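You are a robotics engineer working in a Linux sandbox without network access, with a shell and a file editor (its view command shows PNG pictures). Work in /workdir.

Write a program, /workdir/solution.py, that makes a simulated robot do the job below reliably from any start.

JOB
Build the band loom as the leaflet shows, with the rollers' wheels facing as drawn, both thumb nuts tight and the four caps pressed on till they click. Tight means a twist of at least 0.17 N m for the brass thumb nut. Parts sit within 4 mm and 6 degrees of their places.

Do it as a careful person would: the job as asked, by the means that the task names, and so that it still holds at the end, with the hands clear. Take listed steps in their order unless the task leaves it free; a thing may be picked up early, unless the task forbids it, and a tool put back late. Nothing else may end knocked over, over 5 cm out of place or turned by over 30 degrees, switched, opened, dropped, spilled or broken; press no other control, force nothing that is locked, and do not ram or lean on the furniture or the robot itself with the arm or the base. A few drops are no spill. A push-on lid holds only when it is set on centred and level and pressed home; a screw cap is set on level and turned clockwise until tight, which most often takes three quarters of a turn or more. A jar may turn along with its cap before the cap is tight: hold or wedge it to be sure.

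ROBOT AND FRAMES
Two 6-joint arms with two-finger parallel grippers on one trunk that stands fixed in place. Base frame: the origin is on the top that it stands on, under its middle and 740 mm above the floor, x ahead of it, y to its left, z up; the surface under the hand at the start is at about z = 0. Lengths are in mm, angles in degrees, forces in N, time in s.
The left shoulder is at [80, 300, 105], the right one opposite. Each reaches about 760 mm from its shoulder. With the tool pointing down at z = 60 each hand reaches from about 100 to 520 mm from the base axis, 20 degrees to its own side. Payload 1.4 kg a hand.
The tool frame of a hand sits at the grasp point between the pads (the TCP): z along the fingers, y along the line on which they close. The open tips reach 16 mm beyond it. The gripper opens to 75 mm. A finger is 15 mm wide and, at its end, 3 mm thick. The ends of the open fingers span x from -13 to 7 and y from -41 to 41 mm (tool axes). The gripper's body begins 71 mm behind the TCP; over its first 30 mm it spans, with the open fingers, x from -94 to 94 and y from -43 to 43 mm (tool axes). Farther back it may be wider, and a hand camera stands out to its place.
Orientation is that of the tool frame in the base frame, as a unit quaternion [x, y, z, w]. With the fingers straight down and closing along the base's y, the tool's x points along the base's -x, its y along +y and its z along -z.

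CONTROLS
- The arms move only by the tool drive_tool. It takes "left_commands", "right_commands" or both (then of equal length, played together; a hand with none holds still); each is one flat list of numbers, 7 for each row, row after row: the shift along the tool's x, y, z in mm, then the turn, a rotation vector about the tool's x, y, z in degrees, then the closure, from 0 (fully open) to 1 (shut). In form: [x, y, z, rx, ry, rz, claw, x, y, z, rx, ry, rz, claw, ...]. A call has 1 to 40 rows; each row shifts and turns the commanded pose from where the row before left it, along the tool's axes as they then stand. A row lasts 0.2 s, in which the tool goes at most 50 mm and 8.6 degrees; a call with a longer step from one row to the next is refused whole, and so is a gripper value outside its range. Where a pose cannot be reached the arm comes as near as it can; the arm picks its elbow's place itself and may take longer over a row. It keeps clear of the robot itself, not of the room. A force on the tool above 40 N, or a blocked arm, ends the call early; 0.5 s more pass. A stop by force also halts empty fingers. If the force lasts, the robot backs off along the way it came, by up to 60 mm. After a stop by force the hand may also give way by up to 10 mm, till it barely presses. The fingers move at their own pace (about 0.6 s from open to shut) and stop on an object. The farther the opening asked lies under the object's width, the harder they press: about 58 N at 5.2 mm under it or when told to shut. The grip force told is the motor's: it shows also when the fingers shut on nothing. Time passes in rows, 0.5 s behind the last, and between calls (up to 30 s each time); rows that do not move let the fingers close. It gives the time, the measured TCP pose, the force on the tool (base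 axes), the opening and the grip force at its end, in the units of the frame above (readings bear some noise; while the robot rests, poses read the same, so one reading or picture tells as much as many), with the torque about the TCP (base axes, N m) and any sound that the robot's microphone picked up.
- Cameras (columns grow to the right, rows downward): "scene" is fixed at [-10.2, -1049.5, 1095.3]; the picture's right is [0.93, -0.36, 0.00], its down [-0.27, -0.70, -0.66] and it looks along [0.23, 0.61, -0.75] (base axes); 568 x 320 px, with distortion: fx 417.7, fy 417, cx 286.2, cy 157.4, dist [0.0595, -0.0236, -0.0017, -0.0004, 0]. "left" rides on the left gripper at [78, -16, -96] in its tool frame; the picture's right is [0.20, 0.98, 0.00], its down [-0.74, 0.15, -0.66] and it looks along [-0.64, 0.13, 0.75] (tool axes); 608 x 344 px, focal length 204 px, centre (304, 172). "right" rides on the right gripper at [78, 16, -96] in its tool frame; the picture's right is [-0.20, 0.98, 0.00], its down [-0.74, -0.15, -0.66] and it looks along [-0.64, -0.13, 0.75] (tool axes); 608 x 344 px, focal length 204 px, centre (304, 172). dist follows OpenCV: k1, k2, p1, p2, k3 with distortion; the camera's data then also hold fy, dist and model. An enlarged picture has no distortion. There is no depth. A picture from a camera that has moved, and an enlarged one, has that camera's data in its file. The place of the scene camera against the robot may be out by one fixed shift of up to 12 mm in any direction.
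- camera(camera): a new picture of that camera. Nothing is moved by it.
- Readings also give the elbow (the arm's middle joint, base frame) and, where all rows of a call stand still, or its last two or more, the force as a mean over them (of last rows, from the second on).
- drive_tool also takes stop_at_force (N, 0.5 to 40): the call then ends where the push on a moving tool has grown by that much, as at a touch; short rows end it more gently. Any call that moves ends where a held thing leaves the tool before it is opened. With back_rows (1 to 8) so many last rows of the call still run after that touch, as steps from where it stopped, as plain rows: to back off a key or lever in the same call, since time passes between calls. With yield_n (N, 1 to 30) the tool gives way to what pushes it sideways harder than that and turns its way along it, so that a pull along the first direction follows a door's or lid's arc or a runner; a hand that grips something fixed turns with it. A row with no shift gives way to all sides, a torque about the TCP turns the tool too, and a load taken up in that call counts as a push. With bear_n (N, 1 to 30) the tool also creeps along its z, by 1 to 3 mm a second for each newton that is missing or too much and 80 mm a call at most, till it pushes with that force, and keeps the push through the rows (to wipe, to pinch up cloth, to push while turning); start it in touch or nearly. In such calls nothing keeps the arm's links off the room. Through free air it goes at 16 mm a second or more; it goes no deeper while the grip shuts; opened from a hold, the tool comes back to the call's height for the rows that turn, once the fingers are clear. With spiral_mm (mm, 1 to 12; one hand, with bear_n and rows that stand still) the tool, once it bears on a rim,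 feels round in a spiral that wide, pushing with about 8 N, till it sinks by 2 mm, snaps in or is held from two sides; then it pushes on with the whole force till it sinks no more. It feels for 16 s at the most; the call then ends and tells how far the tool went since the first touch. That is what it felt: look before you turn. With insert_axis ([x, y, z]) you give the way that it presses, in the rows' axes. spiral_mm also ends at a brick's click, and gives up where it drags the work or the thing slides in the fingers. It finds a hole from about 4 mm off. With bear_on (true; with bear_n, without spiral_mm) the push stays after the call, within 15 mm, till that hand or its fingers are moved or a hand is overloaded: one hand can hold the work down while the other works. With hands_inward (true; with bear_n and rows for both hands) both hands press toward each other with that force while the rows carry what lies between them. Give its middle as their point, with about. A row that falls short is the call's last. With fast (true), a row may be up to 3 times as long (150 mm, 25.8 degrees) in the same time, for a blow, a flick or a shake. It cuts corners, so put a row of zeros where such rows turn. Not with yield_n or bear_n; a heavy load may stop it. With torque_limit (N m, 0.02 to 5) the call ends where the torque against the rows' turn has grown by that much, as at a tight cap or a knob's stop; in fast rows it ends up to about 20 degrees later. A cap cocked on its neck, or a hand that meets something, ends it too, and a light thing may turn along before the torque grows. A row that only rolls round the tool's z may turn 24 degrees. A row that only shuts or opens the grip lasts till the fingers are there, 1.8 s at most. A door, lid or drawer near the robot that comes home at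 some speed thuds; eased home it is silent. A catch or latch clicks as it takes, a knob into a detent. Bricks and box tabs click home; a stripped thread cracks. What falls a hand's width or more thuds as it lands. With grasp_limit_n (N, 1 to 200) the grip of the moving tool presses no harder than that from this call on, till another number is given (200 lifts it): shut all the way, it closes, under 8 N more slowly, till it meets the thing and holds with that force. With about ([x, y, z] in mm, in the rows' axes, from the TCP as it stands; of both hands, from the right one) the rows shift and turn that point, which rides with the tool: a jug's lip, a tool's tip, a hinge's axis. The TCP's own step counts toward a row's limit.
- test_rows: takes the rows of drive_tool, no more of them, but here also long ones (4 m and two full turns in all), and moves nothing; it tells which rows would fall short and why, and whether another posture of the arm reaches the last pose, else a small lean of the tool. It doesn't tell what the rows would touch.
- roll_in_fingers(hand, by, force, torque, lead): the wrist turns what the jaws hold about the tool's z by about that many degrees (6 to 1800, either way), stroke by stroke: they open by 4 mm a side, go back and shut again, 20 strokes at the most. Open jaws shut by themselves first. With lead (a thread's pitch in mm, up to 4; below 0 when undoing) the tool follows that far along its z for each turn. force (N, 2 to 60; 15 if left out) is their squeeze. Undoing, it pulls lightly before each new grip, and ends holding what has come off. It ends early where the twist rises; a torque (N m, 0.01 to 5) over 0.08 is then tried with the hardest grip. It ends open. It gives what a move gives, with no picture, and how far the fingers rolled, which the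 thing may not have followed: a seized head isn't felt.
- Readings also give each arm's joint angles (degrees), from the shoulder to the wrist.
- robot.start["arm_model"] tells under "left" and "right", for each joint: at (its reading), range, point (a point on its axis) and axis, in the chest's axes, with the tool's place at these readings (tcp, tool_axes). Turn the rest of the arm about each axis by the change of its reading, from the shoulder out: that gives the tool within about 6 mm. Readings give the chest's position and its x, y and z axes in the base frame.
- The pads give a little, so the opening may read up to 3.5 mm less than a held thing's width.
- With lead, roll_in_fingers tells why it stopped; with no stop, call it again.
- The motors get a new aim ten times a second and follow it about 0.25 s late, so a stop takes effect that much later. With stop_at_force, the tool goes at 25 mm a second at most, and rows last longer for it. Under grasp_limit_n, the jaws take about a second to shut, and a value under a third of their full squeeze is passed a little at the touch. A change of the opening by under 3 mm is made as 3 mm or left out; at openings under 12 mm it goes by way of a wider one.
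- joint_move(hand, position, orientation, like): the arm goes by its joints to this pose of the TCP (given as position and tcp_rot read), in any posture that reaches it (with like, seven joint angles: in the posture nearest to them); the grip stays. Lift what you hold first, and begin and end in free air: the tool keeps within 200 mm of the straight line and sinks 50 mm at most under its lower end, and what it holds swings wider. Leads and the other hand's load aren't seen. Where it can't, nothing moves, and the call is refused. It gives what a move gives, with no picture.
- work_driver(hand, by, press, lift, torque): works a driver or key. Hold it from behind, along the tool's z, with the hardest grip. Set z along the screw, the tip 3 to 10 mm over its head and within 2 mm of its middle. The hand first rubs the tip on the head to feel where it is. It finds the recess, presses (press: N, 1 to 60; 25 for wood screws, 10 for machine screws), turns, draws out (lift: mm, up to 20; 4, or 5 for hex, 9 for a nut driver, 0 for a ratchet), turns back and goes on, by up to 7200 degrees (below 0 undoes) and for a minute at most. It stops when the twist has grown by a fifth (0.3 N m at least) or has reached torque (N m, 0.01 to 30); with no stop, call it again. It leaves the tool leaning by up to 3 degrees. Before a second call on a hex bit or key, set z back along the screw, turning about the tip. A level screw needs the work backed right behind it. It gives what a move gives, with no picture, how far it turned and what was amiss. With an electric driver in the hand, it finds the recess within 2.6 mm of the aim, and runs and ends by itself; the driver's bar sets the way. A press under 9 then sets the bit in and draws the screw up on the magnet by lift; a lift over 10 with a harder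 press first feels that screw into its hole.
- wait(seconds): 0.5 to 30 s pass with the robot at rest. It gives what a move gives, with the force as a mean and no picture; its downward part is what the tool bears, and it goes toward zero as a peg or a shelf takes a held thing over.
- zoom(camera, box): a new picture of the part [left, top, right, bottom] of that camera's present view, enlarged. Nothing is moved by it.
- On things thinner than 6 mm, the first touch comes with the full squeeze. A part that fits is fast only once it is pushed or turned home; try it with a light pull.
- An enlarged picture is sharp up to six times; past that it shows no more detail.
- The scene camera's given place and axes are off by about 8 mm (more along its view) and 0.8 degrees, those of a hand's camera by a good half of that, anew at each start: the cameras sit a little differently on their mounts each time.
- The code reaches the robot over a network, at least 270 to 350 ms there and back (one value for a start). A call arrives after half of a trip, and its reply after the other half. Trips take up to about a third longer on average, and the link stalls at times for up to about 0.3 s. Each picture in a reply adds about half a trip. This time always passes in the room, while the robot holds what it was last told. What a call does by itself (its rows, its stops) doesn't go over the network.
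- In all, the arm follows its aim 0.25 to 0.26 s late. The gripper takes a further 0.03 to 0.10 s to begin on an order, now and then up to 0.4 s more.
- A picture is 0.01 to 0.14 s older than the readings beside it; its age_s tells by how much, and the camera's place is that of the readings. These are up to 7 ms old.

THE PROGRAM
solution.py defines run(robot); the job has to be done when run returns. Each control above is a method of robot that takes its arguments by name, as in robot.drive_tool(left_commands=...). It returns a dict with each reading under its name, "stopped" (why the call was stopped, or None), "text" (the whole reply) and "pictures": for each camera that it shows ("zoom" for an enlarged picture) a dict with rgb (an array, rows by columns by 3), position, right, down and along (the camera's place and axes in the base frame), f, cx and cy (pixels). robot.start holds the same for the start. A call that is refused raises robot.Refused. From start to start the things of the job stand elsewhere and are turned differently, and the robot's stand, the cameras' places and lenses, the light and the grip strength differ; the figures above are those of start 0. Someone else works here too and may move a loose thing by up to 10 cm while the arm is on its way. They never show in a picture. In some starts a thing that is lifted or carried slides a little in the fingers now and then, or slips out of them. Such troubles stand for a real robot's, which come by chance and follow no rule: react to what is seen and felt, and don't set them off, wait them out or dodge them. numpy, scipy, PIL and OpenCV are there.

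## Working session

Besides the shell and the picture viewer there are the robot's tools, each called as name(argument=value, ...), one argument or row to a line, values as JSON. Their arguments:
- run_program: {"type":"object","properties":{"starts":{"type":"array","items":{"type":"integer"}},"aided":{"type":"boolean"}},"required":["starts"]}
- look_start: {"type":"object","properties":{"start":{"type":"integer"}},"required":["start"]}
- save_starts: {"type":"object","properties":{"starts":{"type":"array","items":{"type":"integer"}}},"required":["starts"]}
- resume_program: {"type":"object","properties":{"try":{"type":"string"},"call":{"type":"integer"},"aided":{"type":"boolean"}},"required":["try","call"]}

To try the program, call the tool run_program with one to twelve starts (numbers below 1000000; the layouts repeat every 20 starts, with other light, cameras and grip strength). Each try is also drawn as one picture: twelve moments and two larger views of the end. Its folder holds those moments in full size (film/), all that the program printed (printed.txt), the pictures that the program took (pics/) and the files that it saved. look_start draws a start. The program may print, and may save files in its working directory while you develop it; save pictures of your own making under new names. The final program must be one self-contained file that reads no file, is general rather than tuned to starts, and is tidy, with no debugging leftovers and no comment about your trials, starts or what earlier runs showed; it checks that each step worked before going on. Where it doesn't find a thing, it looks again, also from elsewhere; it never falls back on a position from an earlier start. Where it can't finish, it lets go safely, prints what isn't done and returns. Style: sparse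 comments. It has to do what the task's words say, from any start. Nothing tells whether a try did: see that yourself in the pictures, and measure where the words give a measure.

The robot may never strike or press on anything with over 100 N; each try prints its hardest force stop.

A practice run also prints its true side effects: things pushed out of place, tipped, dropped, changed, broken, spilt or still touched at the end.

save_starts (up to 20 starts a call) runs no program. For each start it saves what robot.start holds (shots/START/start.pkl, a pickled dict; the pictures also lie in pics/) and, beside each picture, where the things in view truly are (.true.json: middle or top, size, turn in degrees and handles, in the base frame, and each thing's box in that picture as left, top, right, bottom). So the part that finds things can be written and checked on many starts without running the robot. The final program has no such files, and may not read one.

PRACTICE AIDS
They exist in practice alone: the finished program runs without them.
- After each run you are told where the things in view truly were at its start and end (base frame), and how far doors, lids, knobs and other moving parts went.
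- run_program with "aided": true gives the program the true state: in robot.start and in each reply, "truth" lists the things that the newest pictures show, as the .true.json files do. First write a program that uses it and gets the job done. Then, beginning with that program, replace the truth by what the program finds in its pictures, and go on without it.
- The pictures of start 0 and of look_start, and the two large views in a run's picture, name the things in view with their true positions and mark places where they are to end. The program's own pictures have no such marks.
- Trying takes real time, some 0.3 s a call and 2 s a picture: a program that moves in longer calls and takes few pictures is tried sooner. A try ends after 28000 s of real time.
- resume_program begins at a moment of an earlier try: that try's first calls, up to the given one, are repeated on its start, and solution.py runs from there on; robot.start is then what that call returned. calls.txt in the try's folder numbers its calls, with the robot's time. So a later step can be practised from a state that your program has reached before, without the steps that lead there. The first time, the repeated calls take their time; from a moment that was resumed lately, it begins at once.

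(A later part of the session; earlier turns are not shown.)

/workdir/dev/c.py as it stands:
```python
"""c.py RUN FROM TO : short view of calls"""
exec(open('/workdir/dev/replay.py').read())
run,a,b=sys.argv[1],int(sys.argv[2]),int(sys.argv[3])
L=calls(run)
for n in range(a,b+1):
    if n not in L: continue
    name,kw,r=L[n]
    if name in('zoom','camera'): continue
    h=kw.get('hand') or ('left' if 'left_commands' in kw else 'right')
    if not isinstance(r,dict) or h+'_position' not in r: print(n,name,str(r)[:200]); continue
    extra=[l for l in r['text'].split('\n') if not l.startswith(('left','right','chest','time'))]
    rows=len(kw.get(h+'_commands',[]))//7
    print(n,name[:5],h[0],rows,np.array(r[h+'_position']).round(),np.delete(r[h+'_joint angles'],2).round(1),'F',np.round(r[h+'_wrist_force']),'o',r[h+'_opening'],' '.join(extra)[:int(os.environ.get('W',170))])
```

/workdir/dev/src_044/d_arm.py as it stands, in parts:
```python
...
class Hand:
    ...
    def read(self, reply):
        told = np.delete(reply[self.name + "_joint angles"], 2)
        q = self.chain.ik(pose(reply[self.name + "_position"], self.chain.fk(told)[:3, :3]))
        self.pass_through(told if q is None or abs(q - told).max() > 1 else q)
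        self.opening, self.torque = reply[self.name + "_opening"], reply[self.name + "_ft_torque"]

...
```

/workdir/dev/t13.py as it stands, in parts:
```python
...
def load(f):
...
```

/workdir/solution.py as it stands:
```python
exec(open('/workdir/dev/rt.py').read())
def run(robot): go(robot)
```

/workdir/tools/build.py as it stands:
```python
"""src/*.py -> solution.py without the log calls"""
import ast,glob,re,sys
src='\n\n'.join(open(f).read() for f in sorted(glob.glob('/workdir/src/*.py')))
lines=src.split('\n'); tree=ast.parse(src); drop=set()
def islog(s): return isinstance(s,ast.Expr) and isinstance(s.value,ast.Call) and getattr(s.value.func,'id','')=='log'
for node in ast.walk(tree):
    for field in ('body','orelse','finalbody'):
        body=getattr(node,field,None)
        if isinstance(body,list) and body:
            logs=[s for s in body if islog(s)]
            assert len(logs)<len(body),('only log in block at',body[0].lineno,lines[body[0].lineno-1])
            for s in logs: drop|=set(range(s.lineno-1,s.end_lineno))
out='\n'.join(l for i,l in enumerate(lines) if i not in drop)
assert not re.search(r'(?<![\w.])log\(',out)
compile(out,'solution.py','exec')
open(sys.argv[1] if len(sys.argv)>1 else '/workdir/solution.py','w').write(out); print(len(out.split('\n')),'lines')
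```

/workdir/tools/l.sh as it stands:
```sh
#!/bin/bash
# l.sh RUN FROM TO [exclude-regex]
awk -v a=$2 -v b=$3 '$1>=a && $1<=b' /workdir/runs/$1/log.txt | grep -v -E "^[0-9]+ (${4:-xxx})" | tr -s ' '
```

```bash
cd /workdir && sed -i 's/^STOWED = .*/STOWED = np.array([-25, -18, 98, 80, 60, -75.0])  # the cameras face the work/' src/f_shop.py && for r in runs/047_start*; do echo -n "$(basename $r): "; awk '$2=="sunk"{s++} $2=="steer"{t++} $2=="plan"{p++} $2=="DONE"{printf "%s %d/%d%s  ", substr($3,1,3), s, t, (p>1?"*" p:""); s=0;t=0;p=0}' $r/log.txt; echo; done; tools/l.sh 047_start210 815 870 "sight|steer" | cut -c1-170
```

```text
047_start136: bar 1/1  nut 1/3  nut 1/2  pos 1/1  pos 1/1  pos 1/2  pos 2/8  gre 1/2  red 1/1  cap 2/2  cap 2/2  cap 1/2  cap 1/1  com 6/8  car 2/5  
047_start203: bar 1/2  nut 1/2*2  nut 1/3  pos 1/2  pos 1/2  pos 1/2  pos 1/3  gre 1/1  red 1/3  cap 2/3  cap 1/2  cap 1/1  cap 1/2  com 1/2  car 1/2*2  
047_start206: bar 1/2  nut 1/2  nut 1/2  pos 1/4*2  pos 1/3  pos 1/2  pos 1/2  gre 1/1  red 1/1  cap 1/2  cap 1/3  cap 1/2  cap 1/2  com 1/3  car 1/3  
047_start210: bar 7/9  nut 1/2  nut 1/2  pos 1/2  pos 1/3  pos 1/3  pos 1/1  gre 1/2  red 1/2  cap 1/2  cap 1/3*3  cap 1/1  cap 1/1  com 1/3  car 1/5*2  
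047_start235: bar 1/1  nut 1/3  nut 1/1  pos 1/2*2  pos 1/1  pos 1/1  pos 1/1  gre 1/1  red 1/1  cap 1/1  cap 1/3  cap 1/1  cap 4/7  com 1/2  car 1/3  
047_start237: bar 1/2  nut 1/4  nut 1/2  pos 1/2  pos 1/2  pos 1/4  pos 1/2  gre 1/4  red 1/1  cap 1/2  cap 1/4  cap 1/2  cap 1/2  com 1/2  car 1/3*2  
047_start238: bar 1/1  nut 1/3*2  nut 1/2  pos 1/3*2  pos 1/1  pos 1/5*2  pos 1/1  gre 1/2  red 1/1  cap 1/1  cap 1/1  cap 1/2  cap 1/3  com 1/2  car 1/1  
047_start240: bar 1/2  nut 1/2  nut 1/2  pos 1/2  pos 1/2  pos 1/2  pos 1/2  gre 1/3  red 1/1  cap 1/3  cap 1/2  cap 1/3*2  cap 1/2  com 2/8  car 1/4*2  
047_start245: bar 1/3  nut 1/1  nut 1/2  pos 1/2  pos 1/2  pos 2/4  pos 1/4  gre 1/5*2  red 1/2  cap 1/5*2  cap 1/2  cap 1/1  cap 1/3  com 1/1  car 1/2  
047_start253: bar 6/8  nut 1/2  nut 1/2  pos 1/4  pos 1/2  pos 1/2  pos 1/3  gre 1/2  red 1/2  cap 1/2*2  cap 1/2  cap 1/2  cap 1/2  com 3/7  car 1/3  
047_start254: bar 1/1  nut 1/1*2  nut 1/3  pos 1/4  pos 1/1  pos 1/1  pos 1/1  gre 1/2  red 1/1  cap 1/2  cap 1/2  cap 1/1  cap 1/2  com 1/2  car 1/2  
047_start259: bar 1/3  nut 1/1  nut 1/2  pos 8/19*2  pos 1/2  pos 1/2  pos 1/2  gre 1/2  red 1/1  cap 5/8  cap 1/2  cap 1/2  cap 2/5  com 1/2  car 1/3*2  
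818 part cap 1.0 85 0.96 [-2.03 -2.87 -1.76 0.09 0.13 1. ]
822 part cap 1.0 85 0.73 [-0.05 -0.79 -0.17 -0.09 0.05 0.08]
828 settled (np.float64(0.941713178708171), np.float64(0.2759360640864918))
829 shut 31.1 [-0.68 -0.03 -2.1 0.09 0.05 -0.23]
832 load 1.0 69 [-1.05 -0.12 -2.17 0.05 1.41 -0.16]
837 load 1.0 69 [ 0.09 0.06 -0.15 -0.03 0.21 -0.03]
839 down -0.87
844 part cap 1.0 85 0.89 [ 0.18 0.13 -0.63 -0.02 0.1 0.79]
846 plan cap [149. -1. 9.] ('right', 'final', 4.5, 0, 22)
850 part cap 0.99 79 0.97 [-0.83 0.56 0.85 -1.26 3.01 -0.69]
852 TROUBLE out of reach
858 plan cap [150. -2. 10.] ('right', 'final', 3.4, 5, 22)
862 part cap 0.98 81 0.89 [ 0.11 -0.45 -2.89 0.15 -1.46 1.26]
866 part cap 0.99 82 0.81 [-1.04 -0.57 -0.45 0.1 -0.58 -0.25]
870 settled (np.float64(0.6164786611084226), np.float64(0.03767235371883172))
```

```bash
cd /workdir && head -3 runs/047_start238/calls.txt | cut -c1-200; grep -c turning runs/047_start238/log.txt; grep -h turning runs/047_start238/log.txt; for r in runs/047_start*; do echo -n "$(basename $r): "; awk '$2=="twist"{l=$0} $2=="fitted"&&$3=="nut"{z=$0} $2=="DONE"&&$3=="nut"{printf "%s || ", l}' $r/log.txt | tr -s ' '; echo; done; cat > dev/t75.py <<'EOF'
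import sys,re,collections,pickle,glob
for d in sys.argv[1:]:
    c=collections.Counter(); fmax=0
    with open(d+'/log.pkl','rb') as f:
        while True:
            try: n,name,kw,r=pickle.load(f)
            except EOFError: break
            for m in re.findall(r'heard:[^\n]*',r.get('text','')): c[re.sub(r'[\d.]+','',m)]+=1
            for h in ('left','right'):
                if h+'_wrist_force' in r: fmax=max(fmax,sum(v*v for v in r[h+'_wrist_force'])**.5)
    print(d[-8:],dict(c),round(fmax))
EOF
python3 dev/t75.py runs/047_start*
```

```text
1 3.4 s joint_move
2 6.6 s drive_tool
3 7.1 s zoom
2
187 turning left 16.0 130 -330
801 turning left 8.0 200 -300
047_start136: 290 twist 200 [-0.15, 0.06, 0.64] 3.85 || 454 twist 200 [0.12, -0.07, 0.55] 3.54 || 
047_start203: 362 twist 50 [0.13, 0.09, 0.58] 3.73 || 517 twist 20 [0.0, 0.1, 0.58] 3.64 || 
047_start206: 318 twist 10 [0.15, 0.02, 0.54] 3.1 || 502 twist 200 [0.11, -0.13, 0.69] 3.99 || 
047_start210: 323 twist 10 [-0.1, 0.29, 0.53] 3.54 || 488 twist 190 [0.25, -0.13, 0.59] 3.08 || 
047_start235: 273 twist 200 [0.17, -0.03, 0.55] 3.47 || 452 twist 200 [-0.06, 0.09, 0.51] 3.05 || 
047_start237: 285 twist 200 [-0.11, 0.17, 0.52] 2.53 || 442 twist 200 [0.09, -0.21, 0.53] 3.62 || 
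047_start238: 369 twist 30 [0.0, -0.12, 0.53] -3.03 || 920 twist 60 [-0.26, -0.3, 0.68] -3.37 || 
047_start240: 312 twist 10 [0.16, -0.07, 0.6] 3.21 || 487 twist 50 [0.21, -0.37, 0.69] 3.67 || 
047_start245: 273 twist 30 [-0.07, -0.15, 0.53] -3.08 || 428 twist 50 [-0.13, -0.28, 0.51] -3.05 || 
047_start253: 347 twist 30 [-0.11, 0.27, 0.54] 2.72 || 499 twist 200 [-0.07, 0.11, 0.7] 3.8 || 
047_start254: 298 twist 60 [0.25, 0.09, 0.64] -3.84 || 462 twist 200 [-0.18, -0.15, 0.56] -3.77 || 
047_start259: 295 twist 20 [0.28, -0.17, 0.58] 3.01 || 455 twist 200 [0.25, -0.29, 0.53] 4.09 || 
start136 {'heard: snap': 4} 19
start203 {'heard: snap': 4} 18
start206 {'heard: snap': 4} 18
start210 {'heard: snap': 4} 18
start235 {'heard: snap': 4} 23
start237 {'heard: snap': 4} 16
start238 {'heard: snap': 4} 19
start240 {'heard: snap': 4} 17
start245 {'heard: snap': 4} 19
start253 {'heard: snap': 4} 18
start254 {'heard: snap': 4} 18
start259 {'heard: snap': 4} 24
```

```bash
cd /workdir && tools/l.sh 047_start235 205 275 "sight|steer|sink" | tr -s ' ' | cut -c1-120; python3 dev/c.py 047_start235 266 275 | cut -c1-150
```

```text
208 fitted nut 0.97 70 [-66.12 33.86 84.29 -0.21 -0.12 -0. ]
218 fitted nut 0.97 69 [-66.18 33.76 83.48 -0.07 -0.07 0. ]
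228 fitted nut 0.97 70 [-66.13 33.81 83.07 -0.21 -0.05 -0. ]
239 fitted nut 0.97 70 [-66.08 33.85 82.54 -0.1 -0.12 -0. ]
249 fitted nut 1.0 70 [-66.05 33.87 82.09 -0.17 -0.16 0. ]
254 twist 10 [0.2, -0.14, 0.05] 0.4
255 twist 20 [-0.06, 0.27, 0.09] 0.31
256 twist 30 [-0.05, 0.33, 0.1] 0.78
257 twist 40 [0.23, -0.06, 0.1] 0.16
258 twist 50 [-0.05, 0.2, 0.09] 0.73
259 twist 60 [-0.13, 0.12, 0.08] 0.73
260 twist 70 [-0.07, -0.15, 0.1] 0.96
261 twist 80 [0.12, 0.02, 0.07] 0.57
262 twist 90 [0.02, 0.02, 0.1] 0.5
263 twist 100 [0.0, 0.3, 0.08] 0.51
264 twist 110 [0.16, -0.21, 0.08] 0.41
265 twist 120 [0.03, 0.03, 0.1] 0.41
266 twist 130 [0.04, 0.07, 0.09] 0.49
267 twist 140 [0.11, 0.07, 0.1] 0.54
268 twist 150 [-0.09, 0.03, 0.1] 0.32
269 twist 160 [0.15, -0.01, 0.1] 0.89
270 twist 170 [0.27, 0.03, 0.15] 1.1
271 twist 180 [0.05, -0.04, 0.27] 1.59
272 twist 190 [0.05, -0.13, 0.48] 2.7
273 twist 200 [0.17, -0.03, 0.55] 3.47
266 drive r 2 [265. -69.  98.] [47.3 16.8 91.1 71.1 90.4 10.2] F [ 2.  4. 13.] o 23.6 
267 drive r 2 [265. -69.  98.] [46.1 16.4 91.7 70.9 90.5 18.9] F [ 2.  2. 12.] o 23.6 
268 drive r 2 [265. -69.  98.] [44.8 15.6 92.7 70.5 90.4 27.8] F [ 2.  3. 14.] o 23.6 
269 drive r 2 [266. -69.  98.] [43.8 14.7 93.8 70.1 90.5 36.2] F [ 1.  2. 12.] o 23.6 
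270 drive r 2 [266. -69.  98.] [42.8 13.8 95.  69.9 90.6 44.9] F [ 2.  1. 11.] o 23.6 
271 drive r 2 [266. -69.  98.] [41.9 12.7 96.4 69.7 90.5 53.5] F [ 3.  2. 12.] o 23.6 
272 drive r 2 [267. -69.  98.] [41.2 11.1 98.4 68.9 90.5 61.7] F [-0.  1. 11.] o 23.6 
273 drive r 2 [267. -69.  98.] [ 40.8   9.7 100.   68.7  90.7  70.4] F [ 3.  2. 12.] o 23.6 
274 drive r 6 [266. -68.  99.] [40.9  9.6 99.8 68.8 90.5 70.5] F [-0. -1. -0.] o 23.6 
275 drive r 1 [267. -68.  99.] [40.8  9.6 99.9 68.8 90.4 70.5] F [-0.  1.  0.] o 41.6 
```

```bash
cd /workdir && python3 tools/build.py && cp solution.py dev/solution_048.py && cp -r src dev/src_048 && python3 - <<'EOF'
import ast,re,collections
s=open('/workdir/solution.py').read(); t=ast.parse(s)
names=collections.Counter(re.findall(r'[A-Za-z_]\w*',s))
defs=set()
for n in ast.walk(t):
    if isinstance(n,(ast.FunctionDef,ast.ClassDef)): defs.add(n.name)
    elif isinstance(n,(ast.Import,ast.ImportFrom)): defs|={a.asname or a.name for a in n.names}
    elif isinstance(n,ast.Name) and isinstance(n.ctx,ast.Store): defs.add(n.id)
    elif isinstance(n,ast.Attribute) and isinstance(n.ctx,ast.Store): defs.add(n.attr)
print('once:',[d for d in defs if names[d]<2])
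# locals that are set but never read
for f in ast.walk(t):
    if isinstance(f,ast.FunctionDef):
        st={n.id for n in ast.walk(f) if isinstance(n,ast.Name) and isinstance(n.ctx,ast.Store)}|{a.arg for a in f.args.args}
        ld={n.id for n in ast.walk(f) if isinstance(n,ast.Name) and isinstance(n.ctx,ast.Load)}
        if st-ld-{'_','self'}: print(f.name,st-ld-{'_','self'})
print(re.findall(r'open\(|pickle|truth|imwrite|/workdir',s), max(map(len,s.split('\n'))))
EOF
grep -n "#" solution.py | cut -c1-200; grep -n "print(" solution.py
```

```text
2261 lines
once: []
merit {'q'}
[] 135
623:    for out, sign in itertools.product((X, Z, -X, -Z), (1, -1)):  # both sides of the white threads
640:# Sections through a finger: z, the least x and the thickness.
727:    STIFFNESS = np.array([1400, 1400, 1400, 220, 250, 200])  # N mm for a degree
1181:STOWED = np.array([-25, -18, 98, 80, 60, -75.0])  # the cameras face the work
1514:# Where the pads may take each kind of part: their middle, the line they close on, the width there and a cost.
1524:# For parts that lie hemmed in: how far askew the fingers may close, and how far they may stay behind the pads' middle.
1797:        if norm(skid) > 4.5:  # had it landed short of the hole, it would have skidded in
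1856:        elif not (hand.load.kind is COMB and level > 50 and fit.score > 0.4):  # the white comb may barely show against the table
1943:            if 3 < stroke.height() - step.entry < hand.slide():  # it has landed early, so it hangs lower than was seen
1998:    TIGHT = 0.5  # N m as read; about 0.1 of that is the wrist's own friction
2241:                        print(f"Trying the {step.kind.name} again: {trouble}")
2257:        print("Stopped:", trouble)
2260:    print("Not done: " + ", ".join(missing) if missing else "The loom is built.")
```

run_program(
  starts=[1001,1002,1004,1007,1008,1009,1011,1012,1024,1035,1050,1058],
)

```text
start 1001: the program ran to its end; ended at 1649 s after 1162 calls; force stops 0; side effects: none; picture: runs/048_start1001/film.png
truly, at the start (base frame, mm): notched loom post middle [258.0, 213.0, 54.0], turned -98.0 degrees; notched loom post middle [323.0, 204.0, 54.0], turned -98.0 degrees; notched loom post middle [247.0, 132.0, 54.0], turned -98.0 degrees; notched loom post middle [312.0, 123.0, 54.0], turned -98.0 degrees; green cloth roller middle [326.0, -388.0, 30.0], turned -90.0 degrees; red warp roller middle [326.0, -460.0, 30.0], turned -90.0 degrees; white warp comb middle [420.0, 101.0, 47.0], turned -98.0 degrees; orange card pack middle [421.0, 186.0, 37.0], turned -98.0 degrees; brown clamp bar middle [222.0, -564.0, 6.0], turned -53.0 degrees; black post cap middle [462.0, -101.0, 10.0], turned 37.0 degrees; black post cap middle [184.0, -111.0, 10.0], turned 61.0 degrees; black post cap middle [164.0, -163.0, 10.0], turned -162.0 degrees; black post cap middle [501.0, -155.0, 10.0], turned -128.0 degrees; brass thumb nut middle [490.0, -292.0, 7.0], turned 27.0 degrees; brass thumb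 nut middle [454.0, -545.0, 7.0], turned -32.0 degrees; green round bead middle [332.0, 325.0, 17.0], turned -90.0 degrees
truly, at the end (base frame, mm): notched loom post middle [377.0, -7.0, 55.0], turned -90.0 degrees; notched loom post middle [285.0, -7.0, 55.0], turned -90.0 degrees; notched loom post middle [378.0, -277.0, 55.0], turned -90.0 degrees; notched loom post middle [285.0, -277.0, 55.0], turned -90.0 degrees; green cloth roller middle [326.0, -7.0, 67.0], turned -89.0 degrees; red warp roller middle [327.0, -277.0, 67.0], turned -90.0 degrees; white warp comb middle [331.0, -216.0, 48.0], turned -90.0 degrees; orange card pack middle [331.0, -149.0, 38.0], turned -90.0 degrees; brown clamp bar middle [330.0, -76.0, 73.0], turned -90.0 degrees; black post cap middle [377.0, -7.0, 102.0], turned 90.0 degrees; black post cap middle [285.0, -7.0, 102.0], turned 90.0 degrees; black post cap middle [285.0, -277.0, 102.0], turned 90.0 degrees; black post cap middle [378.0, -277.0, 102.0], turned -90.0 degrees; brass thumb nut middle [365.0, -76.0, 85.0], turned 121.0 degrees; brass thumb nut middle [297.0, -76.0, 85.0], turned -135.0 degrees; brass dome nut middle [274.0, 380.0, 17.0], turned 90.0 degrees
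truly, parts that move: teal kit box left side turns from 90 (shut) to 0 (open) degrees: 0 at the start, 0 to 0 on the way, 0 at the end; teal kit box left front ear turns from 90 (shut) to 0 (open) degrees: -0 at the start, -0 to -0 on the way, -0 at the end; teal kit box left lid wing turns from 90 (shut) to 0 (open) degrees: 0 at the start, 0 to 0 on the way, 0 at the end
The loom is built.

start 1002: the program ran to its end; ended at 1673 s after 1050 calls; force stops 0; side effects: none; picture: runs/048_start1002/film.png
truly, at the start (base frame, mm): notched loom post middle [269.0, 171.0, 54.0], turned -94.0 degrees; notched loom post middle [334.0, 166.0, 54.0], turned -94.0 degrees; notched loom post middle [263.0, 89.0, 54.0], turned -94.0 degrees; notched loom post middle [328.0, 84.0, 54.0], turned -94.0 degrees; green cloth roller middle [326.0, -438.0, 30.0], turned -90.0 degrees; red warp roller middle [326.0, -510.0, 30.0], turned -90.0 degrees; white warp comb middle [437.0, 69.0, 47.0], turned -94.0 degrees; orange card pack middle [433.0, 153.0, 37.0], turned -94.0 degrees; brown clamp bar middle [600.0, -568.0, 6.0], turned 112.0 degrees; black post cap middle [469.0, -248.0, 10.0], turned 132.0 degrees; black post cap middle [492.0, -338.0, 10.0], turned 32.0 degrees; black post cap middle [451.0, -158.0, 10.0], turned -84.0 degrees; black post cap middle [497.0, -77.0, 10.0], turned 4.0 degrees; brass thumb nut middle [241.0, -610.0, 7.0], turned 29.0 degrees; brass thumb nut middle [199.0, -522.0, 7.0], turned 27.0 degrees; wooden top ring middle [442.0, 330.0, 22.0], turned -90.0 degrees
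truly, at the end (base frame, mm): notched loom post middle [378.0, -55.0, 55.0], turned -90.0 degrees; notched loom post middle [286.0, -55.0, 55.0], turned -90.0 degrees; notched loom post middle [378.0, -326.0, 55.0], turned -90.0 degrees; notched loom post middle [286.0, -326.0, 55.0], turned -90.0 degrees; green cloth roller middle [327.0, -56.0, 67.0], turned -90.0 degrees; red warp roller middle [327.0, -326.0, 67.0], turned -90.0 degrees; white warp comb middle [332.0, -264.0, 48.0], turned -90.0 degrees; orange card pack middle [332.0, -198.0, 38.0], turned -90.0 degrees; brown clamp bar middle [332.0, -124.0, 73.0], turned 90.0 degrees; black post cap middle [378.0, -326.0, 102.0], turned 90.0 degrees; black post cap middle [286.0, -326.0, 102.0], turned -90.0 degrees; black post cap middle [286.0, -55.0, 102.0], turned -90.0 degrees; black post cap middle [378.0, -55.0, 102.0], turned 90.0 degrees; brass thumb nut middle [298.0, -125.0, 85.0], turned -113.0 degrees; brass thumb nut middle [366.0, -125.0, 85.0], turned -123.0 degrees; brass candle cup middle [332.0, 365.0, 25.0], turned -90.0 degrees
truly, parts that move: teal kit box left side turns from 90 (shut) to 0 (open) degrees: 0 at the start, 0 to 0 on the way, 0 at the end
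The loom is built.

start 1004: the program ran to its end; ended at 1731 s after 1281 calls; force stops 0; side effects: none; picture: runs/048_start1004/film.png
truly, at the start (base frame, mm): notched loom post middle [258.0, 220.0, 54.0], turned -92.0 degrees; notched loom post middle [323.0, 217.0, 54.0], turned -92.0 degrees; notched loom post middle [255.0, 138.0, 54.0], turned -92.0 degrees; notched loom post middle [319.0, 135.0, 54.0], turned -92.0 degrees; green cloth roller middle [326.0, -388.0, 30.0], turned -90.0 degrees; red warp roller middle [326.0, -460.0, 30.0], turned -90.0 degrees; white warp comb middle [429.0, 124.0, 47.0], turned -92.0 degrees; orange card pack middle [423.0, 208.0, 37.0], turned -92.0 degrees; brown clamp bar middle [462.0, -389.0, 14.0], turned -90.0 degrees; black post cap middle [190.0, -206.0, 10.0], turned -82.0 degrees; black post cap middle [441.0, -221.0, 10.0], turned -40.0 degrees; black post cap middle [515.0, -277.0, 10.0], turned -78.0 degrees; black post cap middle [140.0, -188.0, 10.0], turned 83.0 degrees; brass thumb nut middle [228.0, -368.0, 9.0], turned 14.0 degrees; brass thumb nut middle [364.0, -538.0, 7.0], turned -86.0 degrees; green round bead middle [332.0, 325.0, 17.0], turned -90.0 degrees
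truly, at the end (base frame, mm): notched loom post middle [377.0, -7.0, 55.0], turned -90.0 degrees; notched loom post middle [285.0, -7.0, 55.0], turned -90.0 degrees; notched loom post middle [378.0, -276.0, 55.0], turned -90.0 degrees; notched loom post middle [286.0, -277.0, 55.0], turned -90.0 degrees; green cloth roller middle [326.0, -7.0, 67.0], turned -90.0 degrees; red warp roller middle [327.0, -277.0, 67.0], turned -89.0 degrees; white warp comb middle [331.0, -216.0, 48.0], turned -90.0 degrees; orange card pack middle [331.0, -150.0, 38.0], turned -90.0 degrees; brown clamp bar middle [331.0, -76.0, 73.0], turned -90.0 degrees; black post cap middle [285.0, -7.0, 102.0], turned -89.0 degrees; black post cap middle [378.0, -276.0, 102.0], turned -90.0 degrees; black post cap middle [286.0, -277.0, 102.0], turned -90.0 degrees; black post cap middle [377.0, -7.0, 102.0], turned 91.0 degrees; brass thumb nut middle [365.0, -76.0, 85.0], turned 91.0 degrees; brass thumb nut middle [297.0, -76.0, 85.0], turned 137.0 degrees; brass dome nut middle [274.0, 380.0, 17.0], turned 90.0 degrees
Trying the nut again: the nut lies otherwise than planned
The loom is built.

start 1007: the program ran to its end; ended at 1851 s after 1538 calls; force stops 0; side effects: none; picture: runs/048_start1007/film.png
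truly, at the start (base frame, mm): notched loom post middle [189.0, 196.0, 54.0], turned -90.0 degrees; notched loom post middle [254.0, 195.0, 54.0], turned -90.0 degrees; notched loom post middle [189.0, 114.0, 54.0], turned -90.0 degrees; notched loom post middle [254.0, 113.0, 54.0], turned -90.0 degrees; green cloth roller middle [276.0, -388.0, 30.0], turned -90.0 degrees; red warp roller middle [276.0, -460.0, 30.0], turned -90.0 degrees; white warp comb middle [364.0, 106.0, 47.0], turned -90.0 degrees; orange card pack middle [354.0, 190.0, 37.0], turned -90.0 degrees; brown clamp bar middle [411.0, -439.0, 14.0], turned 127.0 degrees; black post cap middle [409.0, -142.0, 10.0], turned 144.0 degrees; black post cap middle [174.0, -91.0, 10.0], turned 75.0 degrees; black post cap middle [435.0, -303.0, 10.0], turned 65.0 degrees; black post cap middle [417.0, -245.0, 10.0], turned -95.0 degrees; brass thumb nut middle [412.0, -543.0, 7.0], turned 161.0 degrees; wooden top ring middle [392.0, 380.0, 22.0], turned -90.0 degrees; green round bead middle [282.0, 325.0, 17.0], turned -90.0 degrees
truly, at the end (base frame, mm): notched loom post middle [235.0, -9.0, 55.0], turned -90.0 degrees; notched loom post middle [327.0, -8.0, 55.0], turned -90.0 degrees; notched loom post middle [236.0, -279.0, 55.0], turned -90.0 degrees; notched loom post middle [328.0, -278.0, 55.0], turned -90.0 degrees; green cloth roller middle [277.0, -9.0, 67.0], turned -90.0 degrees; red warp roller middle [276.0, -279.0, 67.0], turned -90.0 degrees; white warp comb middle [282.0, -217.0, 48.0], turned -90.0 degrees; orange card pack middle [282.0, -152.0, 38.0], turned -90.0 degrees; brown clamp bar middle [282.0, -77.0, 73.0], turned 90.0 degrees; black post cap middle [235.0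, -9.0, 102.0], turned -90.0 degrees; black post cap middle [327.0, -8.0, 102.0], turned 90.0 degrees; black post cap middle [236.0, -279.0, 102.0], turned 90.0 degrees; black post cap middle [328.0, -278.0, 102.0], turned -90.0 degrees; brass thumb nut middle [248.0, -78.0, 85.0], turned 27.0 degrees; brass thumb nut middle [316.0, -78.0, 85.0], turned 90.0 degrees; brass candle cup middle [282.0, 415.0, 25.0], turned -90.0 degrees
The loom is built.

start 1008: the program ran to its end; ended at 1574 s after 1065 calls; force stops 0; side effects: none; picture: runs/048_start1008/film.png
truly, at the start (base frame, mm): notched loom post middle [153.0, 157.0, 54.0], turned -89.0 degrees; notched loom post middle [218.0, 158.0, 54.0], turned -89.0 degrees; notched loom post middle [154.0, 75.0, 54.0], turned -89.0 degrees; notched loom post middle [219.0, 76.0, 54.0], turned -89.0 degrees; green cloth roller middle [225.0, -437.0, 30.0], turned -92.0 degrees; red warp roller middle [222.0, -509.0, 30.0], turned -92.0 degrees; white warp comb middle [329.0, 70.0, 47.0], turned -89.0 degrees; orange card pack middle [318.0, 154.0, 37.0], turned -89.0 degrees; brown clamp bar middle [361.0, -443.0, 14.0], turned -92.0 degrees; black post cap middle [363.0, -62.0, 10.0], turned 139.0 degrees; black post cap middle [341.0, -122.0, 10.0], turned -172.0 degrees; black post cap middle [343.0, -230.0, 10.0], turned 100.0 degrees; black post cap middle [373.0, -174.0, 10.0], turned 139.0 degrees; brass thumb nut middle [392.0, -266.0, 7.0], turned 25.0 degrees; brass thumb nut middle [343.0, -614.0, 7.0], turned 33.0 degrees; wooden top ring middle [342.0, 330.0, 22.0], turned -90.0 degrees
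truly, at the end (base frame, mm): notched loom post middle [185.0, -55.0, 55.0], turned -90.0 degrees; notched loom post middle [277.0, -55.0, 55.0], turned -90.0 degrees; notched loom post middle [186.0, -325.0, 55.0], turned -90.0 degrees; notched loom post middle [278.0, -325.0, 55.0], turned -90.0 degrees; green cloth roller middle [226.0, -55.0, 67.0], turned -90.0 degrees; red warp roller middle [226.0, -326.0, 67.0], turned -90.0 degrees; white warp comb middle [232.0, -264.0, 48.0], turned -90.0 degrees; orange card pack middle [231.0, -198.0, 38.0], turned -90.0 degrees; brown clamp bar middle [231.0, -124.0, 73.0], turned -90.0 degrees; black post cap middle [277.0, -55.0, 102.0], turned 90.0 degrees; black post cap middle [185.0, -55.0, 102.0], turned -90.0 degrees; black post cap middle [186.0, -325.0, 102.0], turned 90.0 degrees; black post cap middle [278.0, -325.0, 102.0], turned 90.0 degrees; brass thumb nut middle [265.0, -124.0, 85.0], turned 66.0 degrees; brass thumb nut middle [197.0, -124.0, 85.0], turned -101.0 degrees; wooden top ring middle [342.0, 330.0, 22.0], turned -90.0 degrees
truly, parts that move: teal kit box left lid wing turns from 90 (shut) to 0 (open) degrees: 0 at the start, 0 to 0 on the way, 0 at the end
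The loom is built.

start 1009: the program ran to its end; ended at 1593 s after 974 calls; force stops 0; side effects: none; picture: runs/048_start1009/film.png
truly, at the start (base frame, mm): notched loom post middle [262.0, 266.0, 54.0], turned -92.0 degrees; notched loom post middle [327.0, 264.0, 54.0], turned -92.0 degrees; notched loom post middle [259.0, 184.0, 54.0], turned -92.0 degrees; notched loom post middle [324.0, 182.0, 54.0], turned -92.0 degrees; green cloth roller middle [316.0, -336.0, 30.0], turned -89.0 degrees; red warp roller middle [317.0, -408.0, 30.0], turned -89.0 degrees; white warp comb middle [433.0, 171.0, 47.0], turned -92.0 degrees; orange card pack middle [427.0, 255.0, 37.0], turned -92.0 degrees; brown clamp bar middle [324.0, -510.0, 6.0], turned 129.0 degrees; black post cap middle [182.0, -102.0, 10.0], turned 143.0 degrees; black post cap middle [221.0, -36.0, 10.0], turned -115.0 degrees; black post cap middle [508.0, -82.0, 10.0], turned -157.0 degrees; black post cap middle [479.0, -220.0, 10.0], turned 112.0 degrees; brass thumb nut middle [467.0, -134.0, 7.0], turned -159.0 degrees; brass thumb nut middle [478.0, -510.0, 7.0], turned 5.0 degrees; blue parts rack middle [365.0, 221.0, 10.0], turned -92.0 degrees
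truly, at the end (base frame, mm): notched loom post middle [380.0, 48.0, 55.0], turned -90.0 degrees; notched loom post middle [288.0, 48.0, 55.0], turned -90.0 degrees; notched loom post middle [378.0, -222.0, 55.0], turned -90.0 degrees; notched loom post middle [286.0, -222.0, 55.0], turned -90.0 degrees; green cloth roller middle [328.0, 48.0, 67.0], turned -90.0 degrees; red warp roller middle [327.0, -222.0, 67.0], turned -90.0 degrees; white warp comb middle [332.0, -161.0, 48.0], turned -90.0 degrees; orange card pack middle [333.0, -95.0, 38.0], turned -90.0 degrees; brown clamp bar middle [333.0, -21.0, 73.0], turned 90.0 degrees; black post cap middle [378.0, -222.0, 102.0], turned 89.0 degrees; black post cap middle [380.0, 48.0, 102.0], turned -90.0 degrees; black post cap middle [288.0, 48.0, 102.0], turned -90.0 degrees; black post cap middle [286.0, -222.0, 102.0], turned 90.0 degrees; brass thumb nut middle [367.0, -21.0, 85.0], turned -174.0 degrees; brass thumb nut middle [299.0, -21.0, 85.0], turned -79.0 degrees; brass dome nut middle [274.0, 375.0, 17.0], turned 90.0 degrees
truly, parts that move: teal kit box left side turns from 90 (shut) to 0 (open) degrees: 0 at the start, 0 to 0 on the way, 0 at the end; teal kit box left back ear turns from 90 (shut) to 0 (open) degrees: 0 at the start, 0 to 0 on the way, 0 at the end; teal kit box left lid wing turns from 90 (shut) to 0 (open) degrees: 0 at the start, 0 to 0 on the way, 0 at the end
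The loom is built.

start 1011: the program ran to its end; ended at 1933 s after 1568 calls; force stops 0; side effects: none; picture: runs/048_start1011/film.png
truly, at the start (base frame, mm): notched loom post middle [260.0, 259.0, 54.0], turned -93.0 degrees; notched loom post middle [325.0, 256.0, 54.0], turned -93.0 degrees; notched loom post middle [255.0, 177.0, 54.0], turned -93.0 degrees; notched loom post middle [320.0, 174.0, 54.0], turned -93.0 degrees; green cloth roller middle [326.0, -338.0, 30.0], turned -90.0 degrees; red warp roller middle [326.0, -410.0, 30.0], turned -90.0 degrees; white warp comb middle [430.0, 161.0, 47.0], turned -93.0 degrees; orange card pack middle [424.0, 245.0, 37.0], turned -93.0 degrees; brown clamp bar middle [467.0, -221.0, 6.0], turned 116.0 degrees; black post cap middle [451.0, -118.0, 10.0], turned 132.0 degrees; black post cap middle [472.0, -51.0, 10.0], turned -2.0 degrees; black post cap middle [470.0, -498.0, 10.0], turned -71.0 degrees; brass thumb nut middle [451.0, -377.0, 15.0], turned -129.0 degrees; brass thumb nut middle [201.0, -348.0, 7.0], turned 35.0 degrees; blue parts board middle [382.0, -375.0, 16.0], turned -90.0 degrees; green round bead middle [332.0, 375.0, 17.0], turned -90.0 degrees
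truly, at the end (base frame, mm): notched loom post middle [377.0, 46.0, 55.0], turned -90.0 degrees; notched loom post middle [285.0, 46.0, 55.0], turned -90.0 degrees; notched loom post middle [378.0, -224.0, 55.0], turned -90.0 degrees; notched loom post middle [286.0, -225.0, 55.0], turned -90.0 degrees; green cloth roller middle [327.0, 46.0, 67.0], turned -90.0 degrees; red warp roller middle [327.0, -224.0, 67.0], turned -90.0 degrees; white warp comb middle [331.0, -163.0, 48.0], turned -90.0 degrees; orange card pack middle [331.0, -97.0, 38.0], turned -90.0 degrees; brown clamp bar middle [332.0, -24.0, 73.0], turned 90.0 degrees; black post cap middle [285.0, 46.0, 102.0], turned 90.0 degrees; black post cap middle [378.0, -224.0, 102.0], turned 90.0 degrees; black post cap middle [377.0, 46.0, 102.0], turned 90.0 degrees; black post cap middle [286.0, -225.0, 102.0], turned 90.0 degrees; brass thumb nut middle [297.0, -23.0, 85.0], turned 59.0 degrees; brass thumb nut middle [365.0, -23.0, 85.0], turned 78.0 degrees; brass dome nut middle [274.0, 375.0, 17.0], turned 90.0 degrees
truly, parts that move: teal kit box left side turns from 90 (shut) to 0 (open) degrees: 0 at the start, 0 to 0 on the way, 0 at the end
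Trying the bar again: the bar is not where it was
The loom is built.

start 1012: the program ran to its end; ended at 1833 s after 1204 calls; force stops 0; side effects: none; picture: runs/048_start1012/film.png
truly, at the start (base frame, mm): notched loom post middle [239.0, 271.0, 54.0], turned -91.0 degrees; notched loom post middle [304.0, 271.0, 54.0], turned -91.0 degrees; notched loom post middle [238.0, 189.0, 54.0], turned -91.0 degrees; notched loom post middle [303.0, 189.0, 54.0], turned -91.0 degrees; green cloth roller middle [314.0, -339.0, 30.0], turned -87.0 degrees; red warp roller middle [318.0, -410.0, 30.0], turned -87.0 degrees; white warp comb middle [413.0, 180.0, 47.0], turned -91.0 degrees; orange card pack middle [404.0, 265.0, 37.0], turned -91.0 degrees; brown clamp bar middle [605.0, -482.0, 6.0], turned 150.0 degrees; black post cap middle [199.0, -157.0, 10.0], turned -65.0 degrees; black post cap middle [185.0, -87.0, 10.0], turned 118.0 degrees; black post cap middle [216.0, -22.0, 10.0], turned -128.0 degrees; black post cap middle [484.0, -111.0, 10.0], turned -100.0 degrees; brass thumb nut middle [440.0, -48.0, 7.0], turned 172.0 degrees; brass thumb nut middle [457.0, -518.0, 7.0], turned -96.0 degrees; blue parts rack middle [343.0, 229.0, 10.0], turned -91.0 degrees
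truly, at the end (base frame, mm): notched loom post middle [378.0, 46.0, 55.0], turned -90.0 degrees; notched loom post middle [286.0, 45.0, 55.0], turned -90.0 degrees; notched loom post middle [379.0, -224.0, 55.0], turned -90.0 degrees; notched loom post middle [287.0, -225.0, 55.0], turned -90.0 degrees; green cloth roller middle [327.0, 45.0, 67.0], turned -89.0 degrees; red warp roller middle [327.0, -225.0, 67.0], turned -90.0 degrees; white warp comb middle [332.0, -164.0, 48.0], turned -90.0 degrees; orange card pack middle [332.0, -97.0, 38.0], turned -90.0 degrees; brown clamp bar middle [332.0, -24.0, 73.0], turned 90.0 degrees; black post cap middle [287.0, -225.0, 102.0], turned 90.0 degrees; black post cap middle [286.0, 45.0, 102.0], turned 90.0 degrees; black post cap middle [378.0, 46.0, 102.0], turned -90.0 degrees; black post cap middle [379.0, -224.0, 102.0], turned -90.0 degrees; brass thumb nut middle [366.0, -24.0, 85.0], turned -117.0 degrees; brass thumb nut middle [298.0, -24.0, 85.0], turned -7.0 degrees; brass dome nut middle [274.0, 375.0, 17.0], turned 90.0 degrees
truly, parts that move: teal kit box left side turns from 90 (shut) to 0 (open) degrees: 0 at the start, 0 to 0 on the way, 0 at the end; teal kit box left front ear turns from 90 (shut) to 0 (open) degrees: -0 at the start, -0 to -0 on the way, -0 at the end; teal kit box left lid wing turns from 90 (shut) to 0 (open) degrees: 0 at the start, 0 to 0 on the way, 0 at the end
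The loom is built.

start 1024: the program ran to its end; ended at 1841 s after 1355 calls; force stops 0; side effects: none; picture: runs/048_start1024/film.png
truly, at the start (base frame, mm): notched loom post middle [258.0, 220.0, 54.0], turned -92.0 degrees; notched loom post middle [323.0, 217.0, 54.0], turned -92.0 degrees; notched loom post middle [255.0, 138.0, 54.0], turned -92.0 degrees; notched loom post middle [319.0, 135.0, 54.0], turned -92.0 degrees; green cloth roller middle [326.0, -388.0, 30.0], turned -90.0 degrees; red warp roller middle [326.0, -460.0, 30.0], turned -90.0 degrees; white warp comb middle [429.0, 124.0, 47.0], turned -92.0 degrees; orange card pack middle [423.0, 208.0, 37.0], turned -92.0 degrees; brown clamp bar middle [462.0, -389.0, 14.0], turned -90.0 degrees; black post cap middle [190.0, -206.0, 10.0], turned -82.0 degrees; black post cap middle [441.0, -221.0, 10.0], turned -40.0 degrees; black post cap middle [515.0, -277.0, 10.0], turned -78.0 degrees; black post cap middle [140.0, -188.0, 10.0], turned 83.0 degrees; brass thumb nut middle [228.0, -368.0, 9.0], turned 14.0 degrees; brass thumb nut middle [364.0, -538.0, 7.0], turned -86.0 degrees; green round bead middle [332.0, 325.0, 17.0], turned -90.0 degrees
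truly, at the end (base frame, mm): notched loom post middle [376.0, -9.0, 55.0], turned -90.0 degrees; notched loom post middle [284.0, -9.0, 55.0], turned -90.0 degrees; notched loom post middle [377.0, -278.0, 55.0], turned -90.0 degrees; notched loom post middle [285.0, -279.0, 55.0], turned -90.0 degrees; green cloth roller middle [326.0, -9.0, 67.0], turned -90.0 degrees; red warp roller middle [324.0, -279.0, 67.0], turned -90.0 degrees; white warp comb middle [330.0, -217.0, 48.0], turned -90.0 degrees; orange card pack middle [331.0, -152.0, 38.0], turned 90.0 degrees; brown clamp bar middle [330.0, -78.0, 73.0], turned -90.0 degrees; black post cap middle [284.0, -9.0, 102.0], turned -89.0 degrees; black post cap middle [377.0, -278.0, 102.0], turned -90.0 degrees; black post cap middle [285.0, -279.0, 102.0], turned -90.0 degrees; black post cap middle [376.0, -9.0, 102.0], turned 91.0 degrees; brass thumb nut middle [364.0, -77.0, 85.0], turned 36.0 degrees; brass thumb nut middle [296.0, -78.0, 85.0], turned 177.0 degrees; brass dome nut middle [274.0, 380.0, 17.0], turned 90.0 degrees
Trying the nut again: the nut lies otherwise than planned
The loom is built.

start 1035: the program ran to its end; ended at 2329 s after 2043 calls; force stops 0; side effects: none; picture: runs/048_start1035/film.png
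truly, at the start (base frame, mm): notched loom post middle [171.0, 205.0, 54.0], turned -90.0 degrees; notched loom post middle [236.0, 205.0, 54.0], turned -90.0 degrees; notched loom post middle [171.0, 123.0, 54.0], turned -90.0 degrees; notched loom post middle [236.0, 123.0, 54.0], turned -90.0 degrees; green cloth roller middle [195.0, -421.0, 30.0], turned -83.0 degrees; red warp roller middle [204.0, -492.0, 30.0], turned -83.0 degrees; white warp comb middle [346.0, 116.0, 47.0], turned -90.0 degrees; orange card pack middle [336.0, 200.0, 37.0], turned -90.0 degrees; brown clamp bar middle [408.0, -175.0, 6.0], turned 2.0 degrees; black post cap middle [133.0, -189.0, 10.0], turned -97.0 degrees; black post cap middle [394.0, -34.0, 10.0], turned -137.0 degrees; black post cap middle [342.0, -96.0, 10.0], turned 106.0 degrees; black post cap middle [87.0, -70.0, 10.0], turned -161.0 degrees; brass thumb nut middle [341.0, -391.0, 15.0], turned -138.0 degrees; brass thumb nut middle [348.0, -228.0, 7.0], turned 121.0 degrees; wooden top ring middle [342.0, 380.0, 22.0], turned -90.0 degrees
truly, at the end (base frame, mm): notched loom post middle [185.0, 0.0, 55.0], turned -90.0 degrees; notched loom post middle [277.0, 0.0, 55.0], turned -90.0 degrees; notched loom post middle [185.0, -270.0, 55.0], turned -90.0 degrees; notched loom post middle [278.0, -270.0, 55.0], turned -90.0 degrees; green cloth roller middle [226.0, 0.0, 67.0], turned -89.0 degrees; red warp roller middle [227.0, -270.0, 67.0], turned -90.0 degrees; white warp comb middle [231.0, -209.0, 48.0], turned 90.0 degrees; orange card pack middle [231.0, -142.0, 38.0], turned -90.0 degrees; brown clamp bar middle [231.0, -69.0, 73.0], turned 90.0 degrees; black post cap middle [185.0, -270.0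, 102.0], turned -89.0 degrees; black post cap middle [277.0, 0.0, 102.0], turned -90.0 degrees; black post cap middle [278.0, -270.0, 102.0], turned 90.0 degrees; black post cap middle [185.0, 0.0, 102.0], turned -90.0 degrees; brass thumb nut middle [197.0, -69.0, 85.0], turned 100.0 degrees; brass thumb nut middle [265.0, -69.0, 85.0], turned -12.0 degrees; wooden top ring middle [342.0, 380.0, 22.0], turned -90.0 degrees
Trying the cap again: stopped in row 16 (right hand): the arm was blocked (arm near the robot's body); the commanded pose is now the measured one
Trying the cap again: no cap is within reach
Trying the cap again: no cap is within reach
Trying the cap again: no cap is within reach
Trying the cap again: no cap is within reach
Trying the cap again: no cap is within reach
The loom is built.

start 1050: the program ran to its end; ended at 1685 s after 1096 calls; force stops 0; side effects: none; picture: runs/048_start1050/film.png
truly, at the start (base frame, mm): notched loom post middle [264.0, 164.0, 54.0], turned -96.0 degrees; notched loom post middle [329.0, 158.0, 54.0], turned -96.0 degrees; notched loom post middle [256.0, 83.0, 54.0], turned -96.0 degrees; notched loom post middle [321.0, 76.0, 54.0], turned -96.0 degrees; green cloth roller middle [309.0, -426.0, 30.0], turned -93.0 degrees; red warp roller middle [305.0, -498.0, 30.0], turned -93.0 degrees; white warp comb middle [430.0, 59.0, 47.0], turned -96.0 degrees; orange card pack middle [428.0, 143.0, 37.0], turned -96.0 degrees; brown clamp bar middle [444.0, -434.0, 14.0], turned -93.0 degrees; black post cap middle [498.0, -166.0, 10.0], turned 158.0 degrees; black post cap middle [468.0, -223.0, 10.0], turned 141.0 degrees; black post cap middle [210.0, -223.0, 10.0], turned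 -39.0 degrees; black post cap middle [461.0, -116.0, 10.0], turned -98.0 degrees; brass thumb nut middle [536.0, -599.0, 7.0], turned 120.0 degrees; brass thumb nut middle [323.0, -603.0, 7.0], turned -166.0 degrees; wooden top ring middle [442.0, 330.0, 22.0], turned -90.0 degrees
truly, at the end (base frame, mm): notched loom post middle [378.0, -55.0, 55.0], turned -90.0 degrees; notched loom post middle [286.0, -55.0, 55.0], turned -90.0 degrees; notched loom post middle [378.0, -325.0, 55.0], turned -90.0 degrees; notched loom post middle [286.0, -325.0, 55.0], turned -90.0 degrees; green cloth roller middle [327.0, -55.0, 67.0], turned -90.0 degrees; red warp roller middle [327.0, -325.0, 67.0], turned -90.0 degrees; white warp comb middle [333.0, -264.0, 48.0], turned -90.0 degrees; orange card pack middle [333.0, -199.0, 38.0], turned -90.0 degrees; brown clamp bar middle [332.0, -124.0, 73.0], turned -90.0 degrees; black post cap middle [286.0, -55.0, 102.0], turned 90.0 degrees; black post cap middle [286.0, -325.0, 102.0], turned 90.0 degrees; black post cap middle [378.0, -325.0, 102.0], turned -90.0 degrees; black post cap middle [378.0, -55.0, 102.0], turned -90.0 degrees; brass thumb nut middle [366.0, -124.0, 85.0], turned -111.0 degrees; brass thumb nut middle [298.0, -124.0, 85.0], turned 50.0 degrees; brass candle cup middle [332.0, 365.0, 25.0], turned -90.0 degrees
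truly, parts that move: teal kit box left lid wing turns from 90 (shut) to 0 (open) degrees: 0 at the start, 0 to 0 on the way, 0 at the end
The loom is built.

start 1058: the program ran to its end; ended at 2263 s after 1963 calls; force stops 0; side effects: none; picture: runs/048_start1058/film.png
truly, at the start (base frame, mm): notched loom post middle [256.0, 323.0, 54.0], turned -93.0 degrees; notched loom post middle [321.0, 320.0, 54.0], turned -93.0 degrees; notched loom post middle [252.0, 241.0, 54.0], turned -93.0 degrees; notched loom post middle [317.0, 238.0, 54.0], turned -93.0 degrees; green cloth roller middle [326.0, -288.0, 30.0], turned -90.0 degrees; red warp roller middle [326.0, -360.0, 30.0], turned -90.0 degrees; white warp comb middle [426.0, 226.0, 47.0], turned -93.0 degrees; orange card pack middle [420.0, 310.0, 37.0], turned -93.0 degrees; brown clamp bar middle [462.0, -289.0, 14.0], turned -90.0 degrees; black post cap middle [446.0, 3.0, 10.0], turned 12.0 degrees; black post cap middle [133.0, -98.0, 10.0], turned 117.0 degrees; black post cap middle [462.0, -46.0, 10.0], turned 36.0 degrees; black post cap middle [506.0, -111.0, 10.0], turned -161.0 degrees; brass thumb nut middle [202.0, -311.0, 7.0], turned -108.0 degrees; brass thumb nut middle [481.0, -191.0, 7.0], turned -145.0 degrees; blue parts board middle [382.0, -325.0, 16.0], turned -90.0 degrees
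truly, at the end (base frame, mm): notched loom post middle [379.0, 95.0, 55.0], turned -90.0 degrees; notched loom post middle [287.0, 95.0, 55.0], turned -90.0 degrees; notched loom post middle [378.0, -174.0, 55.0], turned -90.0 degrees; notched loom post middle [286.0, -175.0, 55.0], turned -90.0 degrees; green cloth roller middle [326.0, 95.0, 67.0], turned -90.0 degrees; red warp roller middle [327.0, -175.0, 67.0], turned -90.0 degrees; white warp comb middle [332.0, -114.0, 48.0], turned -90.0 degrees; orange card pack middle [333.0, -47.0, 38.0], turned -90.0 degrees; brown clamp bar middle [333.0, 26.0, 73.0], turned -90.0 degrees; black post cap middle [379.0, 95.0, 102.0], turned -90.0 degrees; black post cap middle [286.0, -175.0, 102.0], turned 90.0 degrees; black post cap middle [378.0, -174.0, 102.0], turned 89.0 degrees; black post cap middle [287.0, 95.0, 102.0], turned -90.0 degrees; brass thumb nut middle [299.0, 27.0, 85.0], turned -64.0 degrees; brass thumb nut middle [367.0, 26.0, 85.0], turned -81.0 degrees; brass dome nut middle [274.0, 425.0, 17.0], turned 90.0 degrees
The loom is built.
```

```bash
cd /workdir; ls runs/048_start1035; grep -v -E "^[0-9]+ [0-9.]+ s (drive_tool|joint_move|zoom|camera|test_rows)$" runs/048_start1035/calls.txt | head -20; awk '{print $4}' runs/048_start1035/calls.txt | sort | uniq -c
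```

```text
calls.txt
film
film.png
pics
printed.txt
solution.py
    183 camera
    577 drive_tool
    153 joint_move
    985 test_rows
    145 zoom
```

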